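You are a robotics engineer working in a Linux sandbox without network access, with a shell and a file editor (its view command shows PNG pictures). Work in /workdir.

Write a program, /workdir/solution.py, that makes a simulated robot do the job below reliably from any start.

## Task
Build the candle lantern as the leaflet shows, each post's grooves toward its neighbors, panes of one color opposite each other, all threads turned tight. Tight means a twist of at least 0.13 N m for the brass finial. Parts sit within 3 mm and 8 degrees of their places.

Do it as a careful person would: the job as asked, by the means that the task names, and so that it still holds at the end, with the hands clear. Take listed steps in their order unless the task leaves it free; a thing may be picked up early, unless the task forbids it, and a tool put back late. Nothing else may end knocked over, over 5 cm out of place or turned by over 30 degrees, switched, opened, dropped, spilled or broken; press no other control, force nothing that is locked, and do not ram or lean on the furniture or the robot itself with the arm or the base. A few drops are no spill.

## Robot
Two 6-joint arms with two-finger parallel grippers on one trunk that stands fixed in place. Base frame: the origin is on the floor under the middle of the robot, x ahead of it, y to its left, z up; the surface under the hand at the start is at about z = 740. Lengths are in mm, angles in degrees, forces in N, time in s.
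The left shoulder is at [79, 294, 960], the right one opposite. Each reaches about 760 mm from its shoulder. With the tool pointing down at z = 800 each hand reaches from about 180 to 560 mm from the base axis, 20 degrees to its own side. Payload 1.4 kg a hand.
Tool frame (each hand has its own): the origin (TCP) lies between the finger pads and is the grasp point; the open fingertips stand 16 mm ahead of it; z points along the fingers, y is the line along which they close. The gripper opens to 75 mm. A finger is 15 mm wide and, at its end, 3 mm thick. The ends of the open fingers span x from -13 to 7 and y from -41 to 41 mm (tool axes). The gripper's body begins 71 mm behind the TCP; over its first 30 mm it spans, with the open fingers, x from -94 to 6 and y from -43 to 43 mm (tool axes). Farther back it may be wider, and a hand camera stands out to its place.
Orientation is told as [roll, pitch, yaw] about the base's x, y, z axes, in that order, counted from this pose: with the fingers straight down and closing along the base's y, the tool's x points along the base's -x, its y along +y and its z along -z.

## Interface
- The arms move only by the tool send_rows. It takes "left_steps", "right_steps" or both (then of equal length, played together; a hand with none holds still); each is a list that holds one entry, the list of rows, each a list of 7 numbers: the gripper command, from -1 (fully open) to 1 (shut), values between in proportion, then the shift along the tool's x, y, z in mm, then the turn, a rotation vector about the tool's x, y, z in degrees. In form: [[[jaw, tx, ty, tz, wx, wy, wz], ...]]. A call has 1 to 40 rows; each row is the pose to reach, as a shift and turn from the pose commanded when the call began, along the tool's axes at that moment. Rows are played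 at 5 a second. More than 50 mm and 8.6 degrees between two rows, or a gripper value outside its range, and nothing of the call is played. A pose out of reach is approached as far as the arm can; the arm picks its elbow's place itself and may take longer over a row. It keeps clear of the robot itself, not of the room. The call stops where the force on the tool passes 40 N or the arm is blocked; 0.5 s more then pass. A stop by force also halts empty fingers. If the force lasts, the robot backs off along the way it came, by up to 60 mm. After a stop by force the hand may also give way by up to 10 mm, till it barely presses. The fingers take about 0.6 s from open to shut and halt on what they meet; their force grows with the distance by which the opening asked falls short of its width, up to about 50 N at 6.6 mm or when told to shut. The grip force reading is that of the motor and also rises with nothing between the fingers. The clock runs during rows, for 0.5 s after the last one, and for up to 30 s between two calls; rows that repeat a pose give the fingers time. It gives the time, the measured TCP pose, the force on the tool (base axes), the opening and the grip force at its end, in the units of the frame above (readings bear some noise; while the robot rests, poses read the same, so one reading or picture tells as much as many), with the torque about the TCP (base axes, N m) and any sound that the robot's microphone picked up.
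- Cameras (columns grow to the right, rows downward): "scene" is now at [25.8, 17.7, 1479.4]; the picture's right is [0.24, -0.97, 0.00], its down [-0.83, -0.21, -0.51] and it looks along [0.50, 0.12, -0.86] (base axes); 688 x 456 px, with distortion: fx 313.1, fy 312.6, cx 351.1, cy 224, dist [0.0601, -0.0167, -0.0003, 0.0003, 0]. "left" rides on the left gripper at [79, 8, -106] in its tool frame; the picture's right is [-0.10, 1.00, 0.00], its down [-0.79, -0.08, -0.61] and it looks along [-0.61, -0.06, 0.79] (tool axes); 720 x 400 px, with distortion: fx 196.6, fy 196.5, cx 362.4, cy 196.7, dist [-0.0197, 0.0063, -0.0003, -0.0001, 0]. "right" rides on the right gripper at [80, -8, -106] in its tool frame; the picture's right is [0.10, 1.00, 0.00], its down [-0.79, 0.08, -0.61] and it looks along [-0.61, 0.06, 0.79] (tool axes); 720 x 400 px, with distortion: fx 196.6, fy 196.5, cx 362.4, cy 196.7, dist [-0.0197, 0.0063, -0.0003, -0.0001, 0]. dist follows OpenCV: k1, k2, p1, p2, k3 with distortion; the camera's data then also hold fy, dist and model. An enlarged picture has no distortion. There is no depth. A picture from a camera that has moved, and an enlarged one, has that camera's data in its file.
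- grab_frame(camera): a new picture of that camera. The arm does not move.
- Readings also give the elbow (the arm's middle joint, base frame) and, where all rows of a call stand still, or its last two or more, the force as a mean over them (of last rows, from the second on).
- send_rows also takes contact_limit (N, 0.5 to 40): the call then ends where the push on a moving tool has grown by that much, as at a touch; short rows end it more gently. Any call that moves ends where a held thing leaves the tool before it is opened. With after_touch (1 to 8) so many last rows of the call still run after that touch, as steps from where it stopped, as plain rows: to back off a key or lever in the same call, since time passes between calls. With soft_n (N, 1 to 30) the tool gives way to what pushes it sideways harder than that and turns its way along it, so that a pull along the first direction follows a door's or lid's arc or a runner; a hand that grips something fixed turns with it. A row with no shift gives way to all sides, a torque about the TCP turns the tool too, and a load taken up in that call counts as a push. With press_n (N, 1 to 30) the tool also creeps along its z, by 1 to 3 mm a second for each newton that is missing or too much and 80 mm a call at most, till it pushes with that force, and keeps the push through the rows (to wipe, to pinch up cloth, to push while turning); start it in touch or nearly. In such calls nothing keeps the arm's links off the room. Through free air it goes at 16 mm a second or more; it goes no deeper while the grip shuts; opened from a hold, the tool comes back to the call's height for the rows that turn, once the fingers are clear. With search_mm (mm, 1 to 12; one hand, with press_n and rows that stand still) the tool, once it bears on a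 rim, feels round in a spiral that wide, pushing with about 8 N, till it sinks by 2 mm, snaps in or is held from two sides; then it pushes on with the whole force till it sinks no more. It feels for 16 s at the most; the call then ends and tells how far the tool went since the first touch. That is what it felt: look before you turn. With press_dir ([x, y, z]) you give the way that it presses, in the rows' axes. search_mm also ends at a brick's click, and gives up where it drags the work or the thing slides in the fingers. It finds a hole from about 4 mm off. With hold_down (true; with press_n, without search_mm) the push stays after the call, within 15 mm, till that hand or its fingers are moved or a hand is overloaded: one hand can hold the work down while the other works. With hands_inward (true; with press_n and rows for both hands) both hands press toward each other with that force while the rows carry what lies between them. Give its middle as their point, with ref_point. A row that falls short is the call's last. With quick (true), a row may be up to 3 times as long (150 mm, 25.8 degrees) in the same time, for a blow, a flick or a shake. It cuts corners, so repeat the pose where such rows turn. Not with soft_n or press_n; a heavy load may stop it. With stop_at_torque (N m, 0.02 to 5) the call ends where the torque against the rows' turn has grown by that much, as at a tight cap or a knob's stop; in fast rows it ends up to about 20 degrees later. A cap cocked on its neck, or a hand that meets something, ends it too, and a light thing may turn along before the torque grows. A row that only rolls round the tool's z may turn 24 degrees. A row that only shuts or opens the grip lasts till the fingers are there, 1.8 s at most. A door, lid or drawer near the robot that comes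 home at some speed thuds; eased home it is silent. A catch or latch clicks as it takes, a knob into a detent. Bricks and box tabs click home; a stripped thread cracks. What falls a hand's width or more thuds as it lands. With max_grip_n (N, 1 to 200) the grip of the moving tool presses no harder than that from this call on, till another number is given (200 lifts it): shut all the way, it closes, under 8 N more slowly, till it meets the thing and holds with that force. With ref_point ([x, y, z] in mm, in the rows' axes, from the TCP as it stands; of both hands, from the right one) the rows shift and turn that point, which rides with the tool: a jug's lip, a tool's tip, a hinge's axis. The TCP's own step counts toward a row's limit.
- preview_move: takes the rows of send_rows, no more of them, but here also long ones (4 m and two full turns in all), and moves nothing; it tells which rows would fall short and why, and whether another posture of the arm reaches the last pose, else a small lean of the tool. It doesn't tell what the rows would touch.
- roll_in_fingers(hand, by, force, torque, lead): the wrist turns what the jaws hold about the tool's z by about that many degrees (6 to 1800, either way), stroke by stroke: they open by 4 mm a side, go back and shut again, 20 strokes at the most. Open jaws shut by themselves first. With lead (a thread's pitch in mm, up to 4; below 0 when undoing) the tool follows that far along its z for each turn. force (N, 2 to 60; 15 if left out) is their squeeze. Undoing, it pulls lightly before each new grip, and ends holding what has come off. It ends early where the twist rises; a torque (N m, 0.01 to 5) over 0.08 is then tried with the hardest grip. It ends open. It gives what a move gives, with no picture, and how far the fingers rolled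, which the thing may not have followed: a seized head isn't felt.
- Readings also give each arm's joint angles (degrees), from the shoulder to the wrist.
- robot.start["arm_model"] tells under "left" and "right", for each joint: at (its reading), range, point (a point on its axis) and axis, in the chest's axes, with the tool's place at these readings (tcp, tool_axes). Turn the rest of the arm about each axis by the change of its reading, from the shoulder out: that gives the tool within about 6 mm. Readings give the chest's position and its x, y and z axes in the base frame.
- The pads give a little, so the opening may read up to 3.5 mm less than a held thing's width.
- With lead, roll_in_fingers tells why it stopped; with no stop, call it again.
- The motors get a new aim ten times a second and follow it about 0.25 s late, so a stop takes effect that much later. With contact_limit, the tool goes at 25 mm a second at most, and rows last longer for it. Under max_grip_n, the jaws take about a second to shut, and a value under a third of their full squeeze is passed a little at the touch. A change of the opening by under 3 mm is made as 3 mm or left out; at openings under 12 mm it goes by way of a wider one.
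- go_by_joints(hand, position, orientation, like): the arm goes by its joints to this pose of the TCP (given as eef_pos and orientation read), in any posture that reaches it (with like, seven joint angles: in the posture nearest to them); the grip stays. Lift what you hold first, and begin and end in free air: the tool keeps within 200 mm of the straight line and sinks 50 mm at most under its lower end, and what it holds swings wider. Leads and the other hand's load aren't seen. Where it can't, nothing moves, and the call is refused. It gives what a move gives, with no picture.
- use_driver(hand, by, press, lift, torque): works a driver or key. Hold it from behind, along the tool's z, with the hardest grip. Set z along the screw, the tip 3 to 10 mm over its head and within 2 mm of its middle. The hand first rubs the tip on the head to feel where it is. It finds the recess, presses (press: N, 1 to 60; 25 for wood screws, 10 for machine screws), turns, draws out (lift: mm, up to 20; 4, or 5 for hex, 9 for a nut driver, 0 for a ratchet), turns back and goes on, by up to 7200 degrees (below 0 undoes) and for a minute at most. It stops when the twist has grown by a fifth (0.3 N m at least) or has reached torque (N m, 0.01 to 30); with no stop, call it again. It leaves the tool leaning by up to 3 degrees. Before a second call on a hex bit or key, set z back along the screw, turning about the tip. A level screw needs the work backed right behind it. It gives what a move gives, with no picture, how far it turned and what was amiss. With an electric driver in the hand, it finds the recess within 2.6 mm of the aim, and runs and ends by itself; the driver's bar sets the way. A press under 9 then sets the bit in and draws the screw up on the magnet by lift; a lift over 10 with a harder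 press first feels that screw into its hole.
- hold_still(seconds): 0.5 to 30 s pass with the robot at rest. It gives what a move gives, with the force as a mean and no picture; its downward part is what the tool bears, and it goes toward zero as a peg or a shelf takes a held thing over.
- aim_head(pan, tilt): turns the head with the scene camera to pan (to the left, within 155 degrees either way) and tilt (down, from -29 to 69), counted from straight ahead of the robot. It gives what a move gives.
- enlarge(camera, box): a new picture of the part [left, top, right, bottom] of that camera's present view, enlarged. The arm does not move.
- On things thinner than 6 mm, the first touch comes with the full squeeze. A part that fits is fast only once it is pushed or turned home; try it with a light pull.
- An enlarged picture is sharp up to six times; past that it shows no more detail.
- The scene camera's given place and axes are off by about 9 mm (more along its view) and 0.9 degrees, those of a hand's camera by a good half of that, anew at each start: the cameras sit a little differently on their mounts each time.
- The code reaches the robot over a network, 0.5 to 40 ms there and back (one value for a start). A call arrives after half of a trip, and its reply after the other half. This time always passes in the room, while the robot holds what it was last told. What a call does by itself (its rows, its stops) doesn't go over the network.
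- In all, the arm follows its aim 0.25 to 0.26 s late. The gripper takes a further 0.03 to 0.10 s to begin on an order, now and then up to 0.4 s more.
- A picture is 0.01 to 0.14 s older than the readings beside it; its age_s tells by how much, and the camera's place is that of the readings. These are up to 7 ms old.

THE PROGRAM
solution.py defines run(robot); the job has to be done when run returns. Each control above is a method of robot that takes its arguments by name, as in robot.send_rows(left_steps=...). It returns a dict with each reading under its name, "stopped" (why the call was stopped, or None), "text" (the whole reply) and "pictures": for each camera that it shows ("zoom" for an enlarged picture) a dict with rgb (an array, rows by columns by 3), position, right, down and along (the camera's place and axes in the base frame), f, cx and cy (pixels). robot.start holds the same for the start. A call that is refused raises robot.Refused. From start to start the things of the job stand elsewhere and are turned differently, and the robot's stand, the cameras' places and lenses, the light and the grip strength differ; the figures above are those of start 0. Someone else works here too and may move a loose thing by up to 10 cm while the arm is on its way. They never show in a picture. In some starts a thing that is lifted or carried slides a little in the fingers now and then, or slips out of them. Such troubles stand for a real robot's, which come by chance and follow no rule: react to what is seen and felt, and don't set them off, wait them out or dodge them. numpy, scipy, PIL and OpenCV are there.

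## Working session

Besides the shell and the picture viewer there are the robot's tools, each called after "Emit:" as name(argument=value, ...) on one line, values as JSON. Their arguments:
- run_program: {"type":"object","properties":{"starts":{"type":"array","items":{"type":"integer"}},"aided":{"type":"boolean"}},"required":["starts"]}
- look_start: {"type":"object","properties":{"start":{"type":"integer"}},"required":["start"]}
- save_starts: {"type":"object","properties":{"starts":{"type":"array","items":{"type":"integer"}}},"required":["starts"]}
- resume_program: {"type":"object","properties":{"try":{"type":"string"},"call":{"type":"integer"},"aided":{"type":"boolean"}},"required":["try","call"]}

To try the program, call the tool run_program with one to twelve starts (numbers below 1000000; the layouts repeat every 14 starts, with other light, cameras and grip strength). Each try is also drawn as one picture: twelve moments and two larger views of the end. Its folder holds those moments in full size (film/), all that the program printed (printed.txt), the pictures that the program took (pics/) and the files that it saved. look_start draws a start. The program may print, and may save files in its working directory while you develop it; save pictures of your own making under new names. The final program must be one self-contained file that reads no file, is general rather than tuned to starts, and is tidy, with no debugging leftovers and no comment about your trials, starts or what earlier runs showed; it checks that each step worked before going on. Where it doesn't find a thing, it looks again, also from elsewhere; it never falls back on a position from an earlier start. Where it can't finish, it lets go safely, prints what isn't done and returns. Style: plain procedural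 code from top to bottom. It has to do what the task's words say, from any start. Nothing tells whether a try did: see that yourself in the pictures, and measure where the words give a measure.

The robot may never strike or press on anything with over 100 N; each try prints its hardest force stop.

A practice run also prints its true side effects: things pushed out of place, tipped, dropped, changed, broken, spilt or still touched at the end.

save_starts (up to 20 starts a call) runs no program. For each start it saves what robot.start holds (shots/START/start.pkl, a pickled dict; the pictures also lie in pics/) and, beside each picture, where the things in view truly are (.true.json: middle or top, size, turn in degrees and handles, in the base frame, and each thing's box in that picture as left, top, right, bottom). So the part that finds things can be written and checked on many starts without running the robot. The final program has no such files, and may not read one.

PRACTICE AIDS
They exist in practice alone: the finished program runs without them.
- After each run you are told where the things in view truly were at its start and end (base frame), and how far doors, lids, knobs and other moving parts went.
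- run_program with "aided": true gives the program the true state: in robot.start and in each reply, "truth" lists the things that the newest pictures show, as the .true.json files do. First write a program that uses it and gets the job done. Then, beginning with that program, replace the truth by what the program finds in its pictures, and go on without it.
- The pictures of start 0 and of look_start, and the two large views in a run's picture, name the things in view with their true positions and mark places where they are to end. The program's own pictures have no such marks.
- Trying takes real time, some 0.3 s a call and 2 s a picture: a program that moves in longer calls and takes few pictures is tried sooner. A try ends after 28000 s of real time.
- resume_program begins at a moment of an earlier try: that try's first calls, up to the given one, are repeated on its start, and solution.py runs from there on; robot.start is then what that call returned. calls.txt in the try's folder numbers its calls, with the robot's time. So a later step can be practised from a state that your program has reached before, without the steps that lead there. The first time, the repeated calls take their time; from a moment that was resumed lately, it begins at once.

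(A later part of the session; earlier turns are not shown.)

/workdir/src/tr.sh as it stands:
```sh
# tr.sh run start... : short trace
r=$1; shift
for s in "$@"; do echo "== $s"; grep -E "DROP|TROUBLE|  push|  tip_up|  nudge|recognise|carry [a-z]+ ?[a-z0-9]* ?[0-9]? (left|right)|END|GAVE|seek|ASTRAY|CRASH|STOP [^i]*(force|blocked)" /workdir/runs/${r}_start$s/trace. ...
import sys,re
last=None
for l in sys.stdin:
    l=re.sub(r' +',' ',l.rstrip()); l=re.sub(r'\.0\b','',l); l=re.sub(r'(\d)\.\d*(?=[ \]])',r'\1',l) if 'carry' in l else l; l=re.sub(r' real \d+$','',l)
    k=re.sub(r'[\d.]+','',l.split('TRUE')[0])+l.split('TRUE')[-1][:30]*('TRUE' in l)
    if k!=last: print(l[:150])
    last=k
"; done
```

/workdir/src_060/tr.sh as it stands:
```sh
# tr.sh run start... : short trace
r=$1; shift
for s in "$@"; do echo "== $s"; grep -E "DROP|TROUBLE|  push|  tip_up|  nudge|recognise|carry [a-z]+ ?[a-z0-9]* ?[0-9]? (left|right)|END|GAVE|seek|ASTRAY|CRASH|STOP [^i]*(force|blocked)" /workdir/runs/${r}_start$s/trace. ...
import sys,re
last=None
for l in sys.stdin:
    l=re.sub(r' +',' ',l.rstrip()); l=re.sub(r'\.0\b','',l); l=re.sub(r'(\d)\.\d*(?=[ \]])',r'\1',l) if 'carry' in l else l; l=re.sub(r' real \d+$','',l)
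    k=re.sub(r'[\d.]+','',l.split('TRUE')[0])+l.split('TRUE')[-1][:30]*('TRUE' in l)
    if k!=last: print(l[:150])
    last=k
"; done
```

```bash
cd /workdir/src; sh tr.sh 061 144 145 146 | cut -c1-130
```

```text
== 144
 88 115s carry frame right tilt 10 cost 4 to [ 546 -332 740 0 0 140]
 107 148s carry base left tilt 20 cost 0 to [300 0 740 -0 -0 -90]
 119 169s DROP base [543.4 212.7 800.9]
 148 206s recognise base True [542.7 211.3 819. ] lean 0 None score 1.86 TRUE []
 150 223s carry base left tilt 20 cost 0 to [300 0 740 0 0 180]
 161 240s ASTRAY [ 6.1 -7.6 4.2 1. 1. -0.6] [ 14.6 37.9 65.5 62.5 78.3 -38.8] [ 14.8 37.4 67.6 62.4 78.2 -38.2] ["left joints allo
 162 241s ASTRAY [ 6.1 -7.6 4.2 1. 1. -0.6] [ 14.6 37.9 65.5 62.5 78.3 -38.8] [ 14.8 37.4 67.6 62.4 78.2 -38.2] []
 164 250s ASTRAY [10. -8.4 7.1 2.2 1.7 -0.9] [-78.1 -14. 103.1 61.9 95. 5.2] [-77.9 -14.1 105.3 61.3 92.8 6.4] ["left joints allow
 165 251s ASTRAY [10.1 -8.4 7. 2.2 1.8 -0.9] [-78.1 -14. 103.1 61.9 95. 5.2] [-77.9 -14. 105.2 61.4 92.7 6.4] []
 177 254s carry base left tilt 20 cost 0 to [300 0 740 0 0 180]
 179 266s ASTRAY [18. 2.2 14.9 0.3 2.2 -0.2] [59.6 20.7 91.8 49. 96. 13.3] [59.2 20.6 96.2 46.7 95.2 13.4] ["left joints allow a t
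 180 267s ASTRAY [18.2 2.1 14.6 0.3 2.2 -0.2] [59.6 20.7 91.8 49. 96. 13.3] [59.3 20.6 96.3 46.7 95.2 13.4] []
 188 277s carry base right tilt 20 cost 0 to [300 0 740 0 0 180]
 209 313s carry cup left tilt 25 cost 2 to [ 0 0 16 0 0 45]
 222 338s DROP cup [368.5 59. 934.1]
 250 371s recognise cup True [393.1 10.9 749. ] lean 0 None score 2.07 TRUE []
 252 386s carry cup right tilt 40 cost 3 to [ 300 -188 740 0 0 -75]
 253 390s travel TROUBLE no free way for the right arm
 253 390s take TROUBLE no free way for the right arm
 265 395s carry cup right tilt 35 cost 4 to [ 300 -188 740 0 0 -75]
 266 402s travel TROUBLE no free way for the right arm
 266 402s take TROUBLE no free way for the right arm
 278 406s carry cup right tilt 35 cost 4 to [ 300 -188 740 0 0 -75]
 279 412s travel TROUBLE no free way for the right arm
 279 412s take TROUBLE no free way for the right arm
 291 417s carry cup right tilt 35 cost 4 to [ 300 -188 740 0 0 -75]
 292 423s travel TROUBLE no free way for the right arm
 292 423s take TROUBLE no free way for the right arm
 304 428s carry cup right tilt 35 cost 4 to [ 300 -188 740 0 0 -75]
 305 434s travel TROUBLE no free way for the right arm
 305 434s take TROUBLE no free way for the right arm
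 317 439s carry cup right tilt 35 cost 4 to [ 300 -188 740 0 0 -75]
 318 445s travel TROUBLE no free way for the right arm
 318 445s take TROUBLE no free way for the right arm
 330 450s carry cup right tilt 35 cost 4 to [ 300 -188 740 0 0 -75]
 331 456s travel TROUBLE no free way for the right arm
 331 456s take TROUBLE no free way for the right arm
 343 461s carry cup right tilt 35 cost 4 to [ 300 -188 740 0 0 -75]
 344 468s travel TROUBLE no free way for the right arm
 344 468s take TROUBLE no free way for the right arm
 356 472s carry cup right tilt 35 cost 4 to [ 300 -188 740 0 0 -75]
 357 479s travel TROUBLE no free way for the right arm
 357 479s take TROUBLE no free way for the right arm
 369 484s carry cup right tilt 35 cost 4 to [ 300 -188 740 0 0 -75]
 370 492s travel TROUBLE no free way for the right arm
 370 492s take TROUBLE no free way for the right arm
 382 496s carry cup right tilt 35 cost 4 to [ 300 -188 740 0 0 -75]
 383 503s travel TROUBLE no free way for the right arm
 383 503s take TROUBLE no free way for the right arm
 383 503s GAVE UP no free way for the right arm
 383 503s persist TROUBLE no free way for the right arm
 383 503s END real 684 cpu 159 MB 346
== 145
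 88 113s carry frame right tilt 10 cost 5 to [ 360 -398 740 0 0 92]
 100 134s DROP frame [338.8 -95.4 805.4]
 129 173s recognise frame True [340.1 -96.8 756.2] lean 9 fallen None score 1.79 TRUE []
 137 184s recognise finial 3 False TRUE []
 161 217s seek_from_above ['frame', 'finial 3']
 177 254s recognise finial 3 False TRUE []
 347 594s carry frame right tilt 0 cost 4 to [ 358 -246 763 19 6 37]
 371 633s recognise frame True [ 362.2 -247.9 745. ] lean 0 None score 2.38 TRUE []
 371 633s carry base left tilt 30 cost 0 to [320 -30 740 -0 -0 -90]
 392 668s carry cup left tilt 25 cost 2 to [ 0 0 16 -0 -0 -120]
 403 684s DROP cup [462.7 250.2 776.7]
 431 726s recognise cup True [462.7 251. 749. ] lean 0 None score 2.34 TRUE []
 439 739s recognise finial 3 True [ 355. -147.6 752.6] lean 0 None score 1.90 TRUE []
 441 754s carry cup left tilt 25 cost 2 to [ 0 0 16 0 0 150]
 496 812s carry candle left tilt 30 cost 0 to [ 0 0 19 -0 -0 -165]
 546 872s carry post 2 right tilt 30 cost 0 to [-50 -50 15 0 0 0]
 559 891s DROP post 2 [ 534.8 -116.2 777.2]
 574 906s carry post 2 right tilt 30 cost 0 to [-50 -50 15 0 0 0]
 591 931s travel TROUBLE the robot refused: row 1 steps farther than a row can; nothing moved
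 592 937s resurvey TROUBLE the robot refused: row 1 steps farther than a row can; nothing moved
 592 937s regroup TROUBLE the robot refused: row 1 steps farther than a row can; nothing moved
 592 937s travel TROUBLE the robot refused: row 1 steps farther than a row can; nothing moved
 592 937s resurvey TROUBLE the robot refused: row 1 steps farther than a row can; nothing moved
 592 937s regroup TROUBLE the robot refused: row 1 steps farther than a row can; nothing moved
 592 937s travel TROUBLE the robot refused: row 1 steps farther than a row can; nothing moved
 592 937s resurvey TROUBLE the robot refused: row 1 steps farther than a row can; nothing moved
 592 937s regroup TROUBLE the robot refused: row 1 steps farther than a row can; nothing moved
 592 937s travel TROUBLE the robot refused: row 1 steps farther than a row can; nothing moved
 592 937s resurvey TROUBLE the robot refused: row 1 steps farther than a row can; nothing moved
 592 937s regroup TROUBLE the robot refused: row 1 steps farther than a row can; nothing moved
 592 937s travel TROUBLE the robot refused: row 1 steps farther than a row can; nothing moved
 592 937s resurvey TROUBLE the robot refused: row 1 steps farther than a row can; nothing moved
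 592 937s regroup TROUBLE the robot refused: row 1 steps farther than a row can; nothing moved
 592 937s travel TROUBLE the robot refused: row 1 steps farther than a row can; nothing moved
 592 937s resurvey TROUBLE the robot refused: row 1 steps farther than a row can; nothing moved
 592 937s regroup TROUBLE the robot refused: row 1 steps farther than a row can; nothing moved
 592 937s travel TROUBLE the robot refused: row 1 steps farther than a row can; nothing moved
 592 937s resurvey TROUBLE the robot refused: row 1 steps farther than a row can; nothing moved
 592 937s regroup TROUBLE the robot refused: row 1 steps farther than a row can; nothing moved
 592 937s travel TROUBLE the robot refused: row 1 steps farther than a row can; nothing moved
 592 937s resurvey TROUBLE the robot refused: row 1 steps farther than a row can; nothing moved
 592 937s regroup TROUBLE the robot refused: row 1 steps farther than a row can; nothing moved
 592 937s travel TROUBLE the robot refused: row 1 steps farther than a row can; nothing moved
 592 937s resurvey TROUBLE the robot refused: row 1 steps farther than a row can; nothing moved
 592 937s regroup TROUBLE the robot refused: row 1 steps farther than a row can; nothing moved
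 592 937s travel TROUBLE the robot refused: row 1 steps farther than a row can; nothing moved
 592 937s resurvey TROUBLE the robot refused: row 1 steps farther than a row can; nothing moved
 592 937s regroup TROUBLE the robot refused: row 1 steps farther than a row can; nothing moved
 592 937s GAVE UP the robot refused: row 1 steps farther than a row can; nothing moved
 592 937s persist TROUBLE the robot refused: row 1 steps farther than a row can; nothing moved
 592 937s travel TROUBLE the robot refused: row 1 steps farther than a row can; nothing moved
 592 937s END real 1042 cpu 200 MB 436
== 146
 88 113s carry frame right tilt 10 cost 4 to [ 348 -314 740 -0 -0 -118]
 107 143s carry base left tilt 20 cost 0 to [330 0 740 0 0 180]
 128 178s carry cup left tilt 25 cost 2 to [ 0 0 16 0 0 15]
 140 195s DROP cup [424.9 91.6 896.9]
 168 230s recognise cup True [414.8 95. 765. ] lean 90 fallen None score 1.69 TRUE []
 170 245s carry cup left tilt 35 cost 2 to [ 492 172 740 -0 -0 -104]
 183 269s ASTRAY [ -4. 30.8 -14.2 -7.3 -3.8 -5.7] [ 33.5 67. 62. 61.1 123.8 -65.8] [ 33.4 64.7 61.9 53.5 123.4 -65.6] ["left joint
 184 270s ASTRAY [ -4.1 31. -14.2 -7.4 -3.9 -5.7] [ 33.5 67. 62. 61.1 123.8 -65.8] [ 33.4 64.7 62.1 53.2 123.3 -65.7] ['the left f
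 185 272s ASTRAY [-4. 24.5 -9.6 -5.8 -2.5 -4.4] [ 33.5 67. 62. 61.1 123.8 -65.8] [ 33.5 65.7 61.4 55.3 123.9 -65.6] ["left joints 
 186 273s ASTRAY [-4.1 24.5 -9.5 -5.8 -2.5 -4.4] [ 33.5 67. 62. 61.1 123.8 -65.8] [ 33.5 65.8 61.4 55.2 123.9 -65.6] ['the left fo
 190 283s ASTRAY [-6.3 -5.1 9.9 3.6 1.7 2.8] [ 34.1 54.3 69.6 52. 123.4 -64.9] [ 34.2 59.3 63.2 58.2 123.4 -65. ] ["left joints al
 191 284s ASTRAY [-6.5 -5.1 10.2 3.6 1.7 2.8] [ 34.1 54.3 69.6 52. 123.4 -64.9] [ 34.2 59.4 63.1 58.2 123.4 -65. ] ['hardest press
 216 316s recognise cup True [540.2 142.8 749. ] lean 0 None score 2.21 TRUE []
 218 330s carry cup left tilt 25 cost 2 to [ 0 0 16 0 0 -15]
 261 381s carry candle left tilt 30 cost 0 to [ 0 0 19 0 0 -30]
 274 406s DROP candle [301.4 103.5 885.8]
 301 440s recognise candle True [293.8 108.9 774. ] lean 0 None score 1.08 TRUE []
 303 457s carry candle left tilt 30 cost 0 to [ 0 0 19 0 0 120]
 346 507s carry post 2 right tilt 25 cost 0 to [ 50 50 15 0 0 180]
 364 536s DROP post 2 [296.5 -83.6 916.9]
 391 567s recognise post 2 True [ 256.8 -207.3 750.1] lean 90 fallen None score 1.51 TRUE []
 393 582s carry post 2 right tilt 70 cost 2 to [474 280 740 0 0 -45]
 418 623s recognise post 2 True [475.6 284.6 802. ] lean 0 None score 1.18 TRUE []
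 418 623s carry post 2 left tilt 25 cost 0 to [ 50 -50 15 0 0 90]
 463 688s carry post 3 right tilt 25 cost 0 to [ 50 50 15 0 0 180]
 481 714s DROP post 3 [ 442.3 -116.7 807.2]
 508 746s recognise post 3 True [ 495. -164.8 760.9] lean 81 fallen None score 1.92 TRUE []
 510 762s carry post 3 right tilt 70 cost 2 to [ 474 280 740 -0 -0 -134]
 534 804s recognise post 3 True [476.5 280.7 802. ] lean 0 None score 1.14 TRUE []
 534 804s carry post 1 right tilt 30 cost 0 to [ 50 50 15 0 0 180]
 550 829s DROP post 1 [534. -57.2 790.9]
 578 862s recognise post 1 True [534.1 -57.4 814.4] lean 0 holder score 0.82 TRUE []
 580 879s carry post 3 left tilt 30 cost 0 to [-50 -50 15 0 0 0]
 629 932s carry post 1 right tilt 30 cost 0 to [ 50 50 15 0 0 180]
 635 943s take TROUBLE the post 1 faces another way
 647 951s carry post 1 right tilt 30 cost 0 to [ 50 50 15 0 0 180]
 657 967s take TROUBLE the fingers did not get the post 1
 682 997s recognise post 1 True [534.3 -57. 813.9] lean 0 holder score 0.50 TRUE []
 684 1012s carry post 1 right tilt 30 cost 0 to [ 50 50 15 0 0 180]
 689 1020s take TROUBLE the post 1 faces another way
 701 1028s carry post 0 right tilt 35 cost 1 to [ 50 50 15 0 0 180]
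 750 1087s carry post 1 right tilt 35 cost 4 to [-50 50 15 0 0 -0]
 806 1148s carry post 1 right tilt 20 cost 0 to [-50 50 15 -0 -0 -90]
 838 1185s carry pane 0 left tilt 25 cost 0 to [50 -0 20 0 0 90]
 853 1205s DROP pane 0 [345.8 419.7 786.6]
 868 1218s carry pane 0 left tilt 24 cost 0 to [50 -0 20 0 0 90]
 908 1263s carry pane 1 left tilt 35 cost 0 to [-50 0 20 0 0 90]
 958 1321s carry pane 2 left tilt 30 cost 0 to [ -0 -50 20 0 0 180]
 974 1341s DROP pane 2 [422.3 472.6 786.3]
1001 1373s recognise pane 2 True [419.1 470.6 806.9] lean 5 rack score 0.81 TRUE []
1003 1389s carry pane 2 left tilt 30 cost 0 to [ -0 -50 20 0 0 -0]
1058 1448s carry pane 3 left tilt 35 cost 2 to [ 0 50 20 0 0 180]
1100 1506s recognise pane 3 True [ 424.9 -218.2 742.5] lean 90 fallen None score 2.27 TRUE []
1102 1521s carry frame right tilt 40 cost 7 to [ 444 226 740 -0 -0 -148]
1122 1556s carry finial 0 right tilt 15 cost 3 to [ 300 -314 740 -0 -0 -90]
1175 1632s push [ 402.1 -200.5 742.5 57.5 90. ] []
1250 1725s push [ 364.4 -180.4 742.5 -1.1 90. ] []
1292 1782s recognise pane 3 True [361.3 -75.5 799.9] lean 1 fallen None score 1.28 TRUE []
1292 1782s tip_up [361.3 -75.5 799.9 -1.8 1.4] []
1292 1782s carry pane 3 right tilt 30 cost 4 to [ 0 50 20 0 0 180]
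1395 1904s carry frame left tilt 10 cost 1 to [ 0 0 139 0 0 0]
1434 1950s carry finial 2 right tilt 15 cost 2 to [ 50 -50 154 0 0 60 ]
1478 2007s carry finial 0 right tilt 15 cost 2 to [-50 50 154 0 0 90 ]
1534 2064s carry finial 1 right tilt 20 cost 2 to [-50 -50 154 0 0 165 ]
1590 2124s carry finial 3 right tilt 35 cost 2 to [ 50 50 154 0 0 90 ]
1642 2193s END real 2552 cpu 301 MB 436
```

```bash
cd /workdir; wc -l src/*.py; ls src; cat src/tr.sh src/seg.sh src/rs.sh src/mk.sh
```

```text
    38 src/e_drop.py
    43 src/e_lever.py
     6 src/e_pane0.py
    19 src/e_pane1.py
    19 src/e_pane2.py
    20 src/e_pane3.py
    12 src/e_pane4.py
    22 src/e_prev.py
     8 src/e_rack.py
    15 src/e_settle.py
    21 src/e_survey.py
    28 src/e_turn.py
     7 src/ed.py
    47 src/fake.py
   233 src/p1_kin.py
   251 src/p2_shapes.py
   339 src/p3_move.py
   324 src/p4_see.py
   279 src/p5_find.py
    92 src/p6_cal.py
   342 src/p6z_hunt.py
   205 src/p7_plan.py
   311 src/p8_act.py
    99 src/p8x_push.py
   168 src/p8y_pane.py
    90 src/p8z_turn.py
   317 src/p9_job.py
     7 src/plan_view.py
     5 src/sv.py
    33 src/t_a.py
    26 src/t_b.py
    56 src/t_c.py
    59 src/t_c2.py
    56 src/t_c3.py
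    18 src/t_d.py
    11 src/t_e.py
     4 src/t_f.py
     8 src/t_fb.py
    14 src/t_flip.py
    21 src/t_g.py
    15 src/t_gh.py
    22 src/t_gq.py
    12 src/t_gr.py
    14 src/t_gs.py
    13 src/t_h.py
     9 src/t_i.py
    19 src/t_ins.py
    13 src/t_j.py
    17 src/t_k.py
    27 src/t_l.py
    20 src/t_m.py
    34 src/t_n.py
    11 src/t_o.py
    13 src/t_p.py
    15 src/t_q.py
    12 src/t_r.py
    18 src/t_rec.py
    21 src/t_rec2.py
    10 src/t_rec3.py
    19 src/t_s.py
    22 src/t_t.py
     5 src/t_tab.py
    19 src/t_tab2.py
     9 src/t_tab3.py
     4 src/t_u.py
    25 src/t_v.py
    16 src/t_w.py
    20 src/t_x.py
    13 src/t_y.py
     8 src/t_z.py
   143 src/x_dev.py
  4291 total
e_drop.py
e_lever.py
e_pane0.py
e_pane1.py
e_pane2.py
e_pane3.py
e_pane4.py
e_prev.py
e_rack.py
e_settle.py
e_survey.py
e_turn.py
ed.py
fake.py
last.sh
mk.sh
old_pane.txt
p1_kin.py
p2_shapes.py
p3_move.py
p4_see.py
p5_find.py
p6_cal.py
p6z_hunt.py
p7_plan.py
p8_act.py
p8x_push.py
p8y_pane.py
p8z_turn.py
p9_job.py
plan_view.py
rs.sh
seg.sh
sv.py
t_a.py
t_b.py
t_c.py
t_c2.py
t_c3.py
t_d.py
t_e.py
t_f.py
t_fb.py
t_flip.py
t_g.py
t_gh.py
t_gq.py
t_gr.py
t_gs.py
t_h.py
t_i.py
t_ins.py
t_j.py
t_k.py
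t_l.py
t_m.py
t_n.py
t_o.py
t_p.py
t_q.py
t_r.py
t_rec.py
t_rec2.py
t_rec3.py
t_s.py
t_t.py
t_tab.py
t_tab2.py
t_tab3.py
t_u.py
t_v.py
t_w.py
t_x.py
t_y.py
t_z.py
tr.sh
x_dev.py
# tr.sh run start... : short trace
r=$1; shift
for s in "$@"; do echo "== $s"; grep -E "DROP|TROUBLE|  push|  tip_up|  nudge|recognise|carry [a-z]+ ?[a-z0-9]* ?[0-9]? (left|right)|END|GAVE|seek|ASTRAY|CRASH|STOP [^i]*(force|blocked)" /workdir/runs/${r}_start$s/trace.txt | grep -v "carry TROUBLE\|travel TROUBLE.*slipped\|take TROUBLE.*not where\|KeyError" | python3 -c "
import sys,re
last=None
for l in sys.stdin:
    l=re.sub(r' +',' ',l.rstrip()); l=re.sub(r'\.0\b','',l); l=re.sub(r'(\d)\.\d*(?=[ \]])',r'\1',l) if 'carry' in l else l; l=re.sub(r' real \d+$','',l)
    k=re.sub(r'[\d.]+','',l.split('TRUE')[0])+l.split('TRUE')[-1][:30]*('TRUE' in l)
    if k!=last: print(l[:150])
    last=k
"; done
# seg.sh run start from to [width]
grep -vE "feel_way|^ *[0-9]+ +[0-9]+s travel|  watch|STOP in row.*touch" /workdir/runs/$(printf %03d $((10#$1)))_start$2/trace.txt | sed 's/  */ /g; s/\.0\b//g' | awk -v a=$3 -v b=$4 '$1+0>=a && $1+0<=b && $1 ~ /^[0-9]+$/' | cut -c1-${5:-200}
# rs.sh run start call [exp.py] : build a solution.py that resumes from a logged state
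cat > /tmp/e_resume.py <<P
def begin(robot):
    d = pickle.load(open('/workdir/runs/$(printf %03d $1)_start$2/log.pkl', 'rb')); world.robot = robot
    restore(d['states'].get($3) or [e for e in d['log'] if e['call'] == $3][0]['state']); DEV.calls = $3
    for a in world.arms.values():
        for k, v in dict(goal=None, tries=0).items(): vars(a).setdefault(k, v)
def prepare(): pass
P
[ -n "$4" ] && cat $4 >> /tmp/e_resume.py
sh mk.sh /tmp/e_resume.py
cd /workdir/src; cat p[0-9]*.py x_dev.py $1 > ../solution.py; python3 -m py_compile ../solution.py
```

```bash
cd /workdir/src; cat p3_move.py
```

```text
# ---------------------------------------------------------------- moving

def command(name, **arguments):
    try:
        reply = getattr(world.robot, name)(**arguments)
    except world.robot.Refused as refusal:
        raise Trouble('the robot refused: %s' % refusal)
    if 'clock' in reply:
        world.reply = reply
        note_readings()
    return reply


def read_pose(hand):
    axes = Rotation.from_euler('xyz', world.reply[hand + '_orientation'], degrees=True).as_matrix()
    return pose(world.reply[hand + '_eef_pos'], axes @ FINGERS_DOWN)


def note_readings():
    for hand, arm in world.arms.items():
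        joints = solve_joints(hand, read_pose(hand))
        if np.isnan(joints).any():
            joints = np.delete(world.reply[hand + '_joint angles'], 2)
        arm.readings, arm.joints = joints, true_joints(hand, joints, arm.errors)
        arm.opening = world.reply[hand + '_grip_width']
        arm.force = np.array(world.reply[hand + '_force'])
        arm.body.local = tool_at(hand, arm.joints)
        arm.body.shape = hand_shape(SIDE[hand], round(max(arm.opening, 0)))


def hand_pose(hand):
    return world.arms[hand].body.local


def aim_of(hand):
    """The true pose that the arm was last told to take."""
    arm = world.arms[hand]
    readings = solve_joints(hand, arm.aim)
    return hand_pose(hand) if np.isnan(readings).any() else tool_at(hand, true_joints(hand, readings, arm.errors))


def load_of(hand):
    return next((b for b in things() if b.parent is world.arms[hand].grip), None)


def astray(hand, aim, give):
    miss = to_six(inverse(aim) @ read_pose(hand))
    return length(miss[:3]) > give or length(miss[3:]) > .8 * give


def play(hand, joints, give=10., **options):
    """Sends the arm through these true joint angles. Gives the reason if it was stopped, or fell short by more than give."""
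    arm = world.arms[hand]
    if np.isnan(joints).any():
        raise Trouble('a pose is out of reach')
    poses = chain(hand, joints - deviation(hand, joints, arm.errors))[0]
    for first in range(0, len(poses), 40):
        part = poses[first:first + 40]
        rows = [[arm.jaw] + row for row in to_six(inverse(arm.aim) @ part).tolist()]
        stopped = command('send_rows', **{hand + '_steps': [rows]}, **options)['stopped']
        if not stopped and astray(hand, part[-1], give):
            rest()
            stopped = 'it fell short' if astray(hand, part[-1], give) else None
        if stopped:
            note_stop(hand, part, stopped)
            return stopped
        arm.aim = part[-1]
    return None


def note_stop(hand, poses, reason):
    """After a stop the commanded pose is the measured one; after a touch that was asked for, it lies on the rows' line."""
    arm = world.arms[hand]
    ends = np.concatenate([arm.aim[None], poses])
    arm.aim, arm.rests = read_pose(hand), 1
    if 'as was asked' in reason:
        line = np.concatenate([ends[:1]] + [between(a, b, .3) for a, b in zip(ends, ends[1:])])[:, :3, 3]
        arm.aim[:3, 3] = line[length(line - arm.aim[:3, 3]).argmin()]


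def settle(hand):
    """Lets the arm come to rest. Rows count from the commanded pose, which is not told: the readings refine it."""
    arm = world.arms[hand]
    rest()
    arm.rests = min(arm.rests + 1, 12)
    gain = np.repeat((max(1 / arm.rests, .6), 1 / arm.rests), 3)
    arm.aim = arm.aim @ from_six(gain * to_six(inverse(arm.aim) @ read_pose(hand)))


def glide(hand, T, step=20., **options):
    """Moves the tool along a straight line."""
    return play(hand, joints_for(hand, between(aim_of(hand), T, step)), **options)


def set_jaws(hand, opening, rows=1, **options):
    arm = world.arms[hand]
    arm.jaw = float(np.clip(1 - 2 * opening / 75, -1, 1))
    command('send_rows', **{hand + '_steps': [[[arm.jaw, 0, 0, 0, 0, 0, 0]] * rows]}, **options)


def rest(seconds=.5):
    command('hold_still', seconds=seconds)


def as_read(hand, joints):
    """Points on the hand and the middles of the arm's balls, where the robot itself takes them to be."""
    T, points = chain(hand, joints - deviation(hand, joints, world.arms[hand].errors))
    return apply(T, hand_shape(SIDE[hand], 60).skin[::11]), along_links(points)[..., 7:, :]


def surroundings(hand, ignore=(), postures=None):
    """Points on all that this arm must keep clear of.

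    The other arm counts as it stands, or in these postures. A large thing that is missing counts where it last stood.
    """
    other, ball = OTHER[hand], skin_of(prism(circle(BALL, count=6), -BALL / 2, BALL / 2), 30)
    missing = [b for b in things('base', 'rack', 'holder', 'leaflet') if not found(b) and b.last is not None]
    points = [skin_points(standing_but(ignore))] + [apply(b.last @ inverse(NOWHERE), skin_points(family(b))) for b in missing]
    middles = [(0, 0, z) for z in range(750, 1450, 50)] + [shoulder(h) - z * UP for h in SIDE for z in (0, 50, 100)]
    guarded = [NOWHERE[None, :3, 3]]
    for joints in [world.arms[other].joints] if postures is None else postures:
        move = tool_at(other, joints) @ inverse(hand_pose(other))
        points.append(apply(move, skin_points(family(world.arms[other].body))))
        middles += list(arm_balls(other, joints))
        skin, links = as_read(other, joints)
        guarded += [skin, (links[:, None] + ball).reshape(-1, 3)]
    points = np.vstack(points + [(np.array(middles)[:, None] + ball).reshape(-1, 3)])
    return Record(points=points, tree=cKDTree(points), guarded=cKDTree(np.vstack(guarded)))


def stack_faces(faces):
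    most = max(len(f) for f in faces)
    return np.array([f[np.arange(most) % len(f)] for f in faces])


def bulk(solids):
    corners = np.vstack(solids)
    return Record(faces=stack_faces([faces_of(s) for s in solids]), corners=corners, low=corners.min(0), high=corners.max(0))


def hand_bulk(hand, opening):
    return bulk(hand_shape(SIDE[hand], round(opening)).solids)


def loaded_bulk(hand):
    arm = world.arms[hand]
    loads = [apply(inverse(hand_pose(hand)) @ where(b), b.shape.box) for b in family(arm.body)[1:]]
    return bulk(arm.body.shape.solids + loads)


def guard_gap(hand, joints, around):
    """How far the arm is from the zones round the pedestal and the other arm, which the robot will not enter."""
    skin, links = as_read(hand, joints)
    gaps = [(np.abs(skin) - PEDESTAL).max(-1).min(-1)]
    gaps += [around.guarded.query(p, distance_upper_bound=reach + 25)[0].min(-1) - reach for p, reach in ((skin, 54), (links, 54 + BALL))]
    return np.min(gaps, 0)


def clearance(hand, joints, mover, around, most=30.):
    """For each set of joint angles, the gap between the arm and the table or the points around, up to most."""
    T = tool_at(hand, joints)
    height = apply(T, mover.corners)[..., 2].min(-1) - TABLE
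    gaps = np.minimum(np.minimum(height + 3, 3 * height - 2), most)
    gaps = np.minimum(gaps, around.tree.query(arm_balls(hand, joints)[:, 8:], distance_upper_bound=BALL + most)[0].min(-1) - BALL)
    gaps = np.minimum(gaps, 3 * guard_gap(hand, joints, around))
    middles = apply(T, [(mover.low + mover.high) / 2])[:, 0]
    for i, near in enumerate(around.tree.query_ball_point(middles, length(mover.high - mover.low) / 2 + most)):
        points = apply(inverse(T[i]), around.points[near])
        points = points[((points > mover.low - most) & (points < mover.high + most)).all(-1)]
        if len(points):
            gaps[i] = min(gaps[i], (mover.faces[..., :3] @ points.T + mover.faces[..., 3:]).max(1).min())
    return gaps


def sweep(hand, joints):
    """The places of the tool, the camera side of the hand and the elbow: their travel measures a move."""
    T, points = chain(hand, joints)
    return np.concatenate([apply(T, [(0, 0, 0), (90, 0, -110), (-90, 0, -60)]), points[..., 1:2, :]], -2)


def joint_steps(hand, start, end, step, turn=7.5):
    fine = start + (end - start) * np.linspace(0, 1, 13)[:, None]
    T = chain(hand, fine)[0]
    count = 12 * max(length(np.diff(sweep(hand, fine), axis=0)).max() / step,
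                     length(to_six(inverse(T[:-1]) @ T[1:])[:, 3:]).max() / turn, 1e-3)
    count = int(np.ceil(count))
    return start + (end - start) * (np.arange(1, count + 1) / count)[:, None]


def hazard(hand, ways, room):
    """A cost for carrying the load through joint angles.

    It grows where the load would fall far if it slipped, or topple off the table, or land among the things that the
    map room shows.
    """
    shares, form = np.linspace(0, 1, 6)[:, None], load_of(hand).shape
    joints = ways[..., :-1, None, :] * (1 - shares) + ways[..., 1:, None, :] * shares
    T, size = tool_at(hand, joints) @ inverse(grasp_of(hand)), np.ptp(form.box, axis=0)
    landings = apply(T, at_height(rectangle(*np.maximum(.8 * size[2] - 1.6 * size[:2], 0)), 0) + form.middle)
    middles, heights = landings.mean(-2), apply(T, form.box)[..., 2].min(-1) - TABLE
    risks = 1 + np.maximum(heights - 75, 0) / 15 + np.maximum(70 - heights, 0) / 40
    risks += np.maximum(80 - room_on_table(landings).min(-1), 0) / 5 + np.clip(40 - on_map(room, middles), 0, 90) / 12
    steps = length(np.diff(middles, axis=-2)) + np.abs(np.diff(joints, axis=-2)).max(-1)
    return (steps * (risks[..., 1:] + risks[..., :-1])).sum((-1, -2))


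def lessen_hazard(hand, way, passable):
    """Bends a free way, point by point, so that the load stays low and over the bare table."""
    room = floor_room(standing())
    while len(way) < 6:
        k = length(np.diff(sweep(hand, way), axis=0)).max(-1).argmax()
        way = np.insert(way, k + 1, (way[k] + way[k + 1]) / 2, 0)
    for reach in (70, 50, 35, 25, 15):
        for k in range(1, len(way) - 1):
            bends = np.repeat(way[None, k - 1:k + 2], 80, 0)
            bends[1:, 1] += world.random.uniform(0, 1, (79, 1)) ** 2 * (way[world.random.choice((k - 1, k + 1), 79)] - way[k])
            bends[1:, 1] = joints_for(hand, pose(world.random.normal(0, (reach / 2, reach / 2, reach), (79, 3))) @ tool_at(hand, bends[1:, 1]))
            gains = hazard(hand, bends[0], room) - hazard(hand, bends, room)
            better = np.flatnonzero((slack(hand, bends[:, 1]) > 4) & (gains > 5))
            for before, bend, after in bends[better[np.argsort(-gains[better])]][::len(better) // 5 + 1]:
                if passable(bend, after) and passable(before, bend):
                    way[k] = bend
                    break
    return way


def detour(hand, ends, free, passable):
    """The shortest passable way between two sets of joint angles through random ones, or None."""
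    for spread in (12, 25, 40):
        share = np.clip(world.random.uniform(-.3, 1.3, (90, 1)), 0, 1)
        vias = ends[0] + (ends[1] - ends[0]) * share + world.random.normal((0, -1, 0, 0, 0, 0), .7, (90, 6)) * spread
        vias = np.vstack([vias, *joints_for(hand, raised(tool_at(hand, ends), spread * np.array([[1], [3]])))])
        vias = vias[slack(hand, vias) > 2]
        nodes = np.vstack([ends, vias[free(vias)]])
        places = sweep(hand, nodes)
        cost = length(places[:, None] - places).max(-1) + np.abs(nodes[:, None] - nodes).max(-1) + 20
        cost[0, 1] = cost[1, 0] = np.inf
        checked = set()
        for _ in range(60):
            distance, before = dijkstra(cost, indices=1, return_predecessors=True)
            if np.isinf(distance[0]):
                break
            way = [0]
            while way[-1] != 1:
                way.append(before[way[-1]])
            for a, b in zip(way, way[1:]):
                if (a, b) not in checked and not passable(nodes[a], nodes[b]):
                    cost[a, b] = cost[b, a] = np.inf
                    break
                checked.add((a, b))
            else:
                return nodes[way]
    return None


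def find_route(hand, goal, margin):
    """The joint angles at the corners of a free way to the goal, or None."""
    start = world.arms[hand].joints
    mover, around = loaded_bulk(hand), surroundings(hand)
    ends = np.array([start, goal])
    end_gaps, end_sweeps = clearance(hand, ends, mover, around, margin), sweep(hand, ends)

    def free(joints):
        away = length(sweep(hand, joints)[:, None] - end_sweeps).max(-1)
        need = np.minimum((np.maximum(end_gaps, -1) - 2 + .15 * away).min(-1), margin)
        return clearance(hand, joints, mover, around, margin) >= need - 1e-6

    def passable(a, b):
        steps = joint_steps(hand, a, b, 14.)
        return all(free(steps[k::4]).all() for k in range(min(4, len(steps))))

    way = ends if passable(start, goal) else detour(hand, ends, free, passable)
    return lessen_hazard(hand, way, passable) if way is not None and load_of(hand) else way


def forget_drift(hand):
    """Drops the correction that the last look made to the arm's pose: it holds only near there."""
    arm = world.arms[hand]
    arm.errors = arm_errors(hand, arm.errors.values)
    note_readings()


def try_travel(hand, goal, margin):
    """Takes the arm to these joint angles, round all that is known. Gives whether it got there."""
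    for _ in range(2):
        forget_drift(hand)
        route = None if np.isnan(goal).any() else find_route(hand, goal, margin)
        if route is None:
            return False
        step = 30. if load_of(hand) else 45.
        stopped = play(hand, np.vstack([joint_steps(hand, a, b, step) for a, b in zip(route, route[1:])]))
        check_hold(hand)
        if not stopped:
            return True
        if stopped != 'it fell short' or length(world.arms[hand].force) > 10:
            raise Trouble('the %s arm was stopped: %s' % (hand, stopped))
    return False


def travel(hand, goal):
    if not (try_travel(hand, goal, 22) or try_travel(hand, goal, 12)):
        raise Trouble('no free way for the %s arm' % hand)


def park(hand):
    """Swings the arm aside, out of the way and out of the scene camera's view."""
    goal = joints_for(hand, tool(shoulder(hand) + (20, 270 * SIDE[hand], 90), 85 * SIDE[hand], 30))
    if np.abs(goal - world.arms[hand].joints).max() > 10:
        travel(hand, goal)


def park_both():
    """Parks the empty hand first; one that is boxed in has its turn after the other."""
    first, second = sorted(SIDE, key=lambda hand: load_of(hand) is not None)
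    try:
        park(first)
    except Trouble:
        park(second)
        park(first)
    park(second)


def begin(robot):
    world.robot, world.reply = robot, robot.start
    world.bodies.clear()
    for camera, picture in robot.start['pictures'].items():
        world.lenses[camera] = Record(size=np.array(picture['rgb'].shape[1::-1]), f=picture['f'],
                                      centre=np.array([picture['cx'], picture['cy']]), k1=picture.get('dist', [0])[0],
                                      table=np.array([210., 205., 185.]))
    for hand in SIDE:
        body = add_body(hand + ' hand', 'hand', read_pose(hand))
        mount = inverse(read_pose(hand)) @ camera_pose(robot.start['pictures'][hand])
        add_body(hand, 'camera', mount, body)
        world.arms[hand] = Record(body=body, grip=add_body(hand + ' grip', 'grip', pose(), body), mount=mount,
                                  aim=read_pose(hand), rests=1, jaw=-1., calibrated=False, goal=None, tries=0,
                                  errors=arm_errors(hand, ERROR_MEAN))
    note_readings()
```

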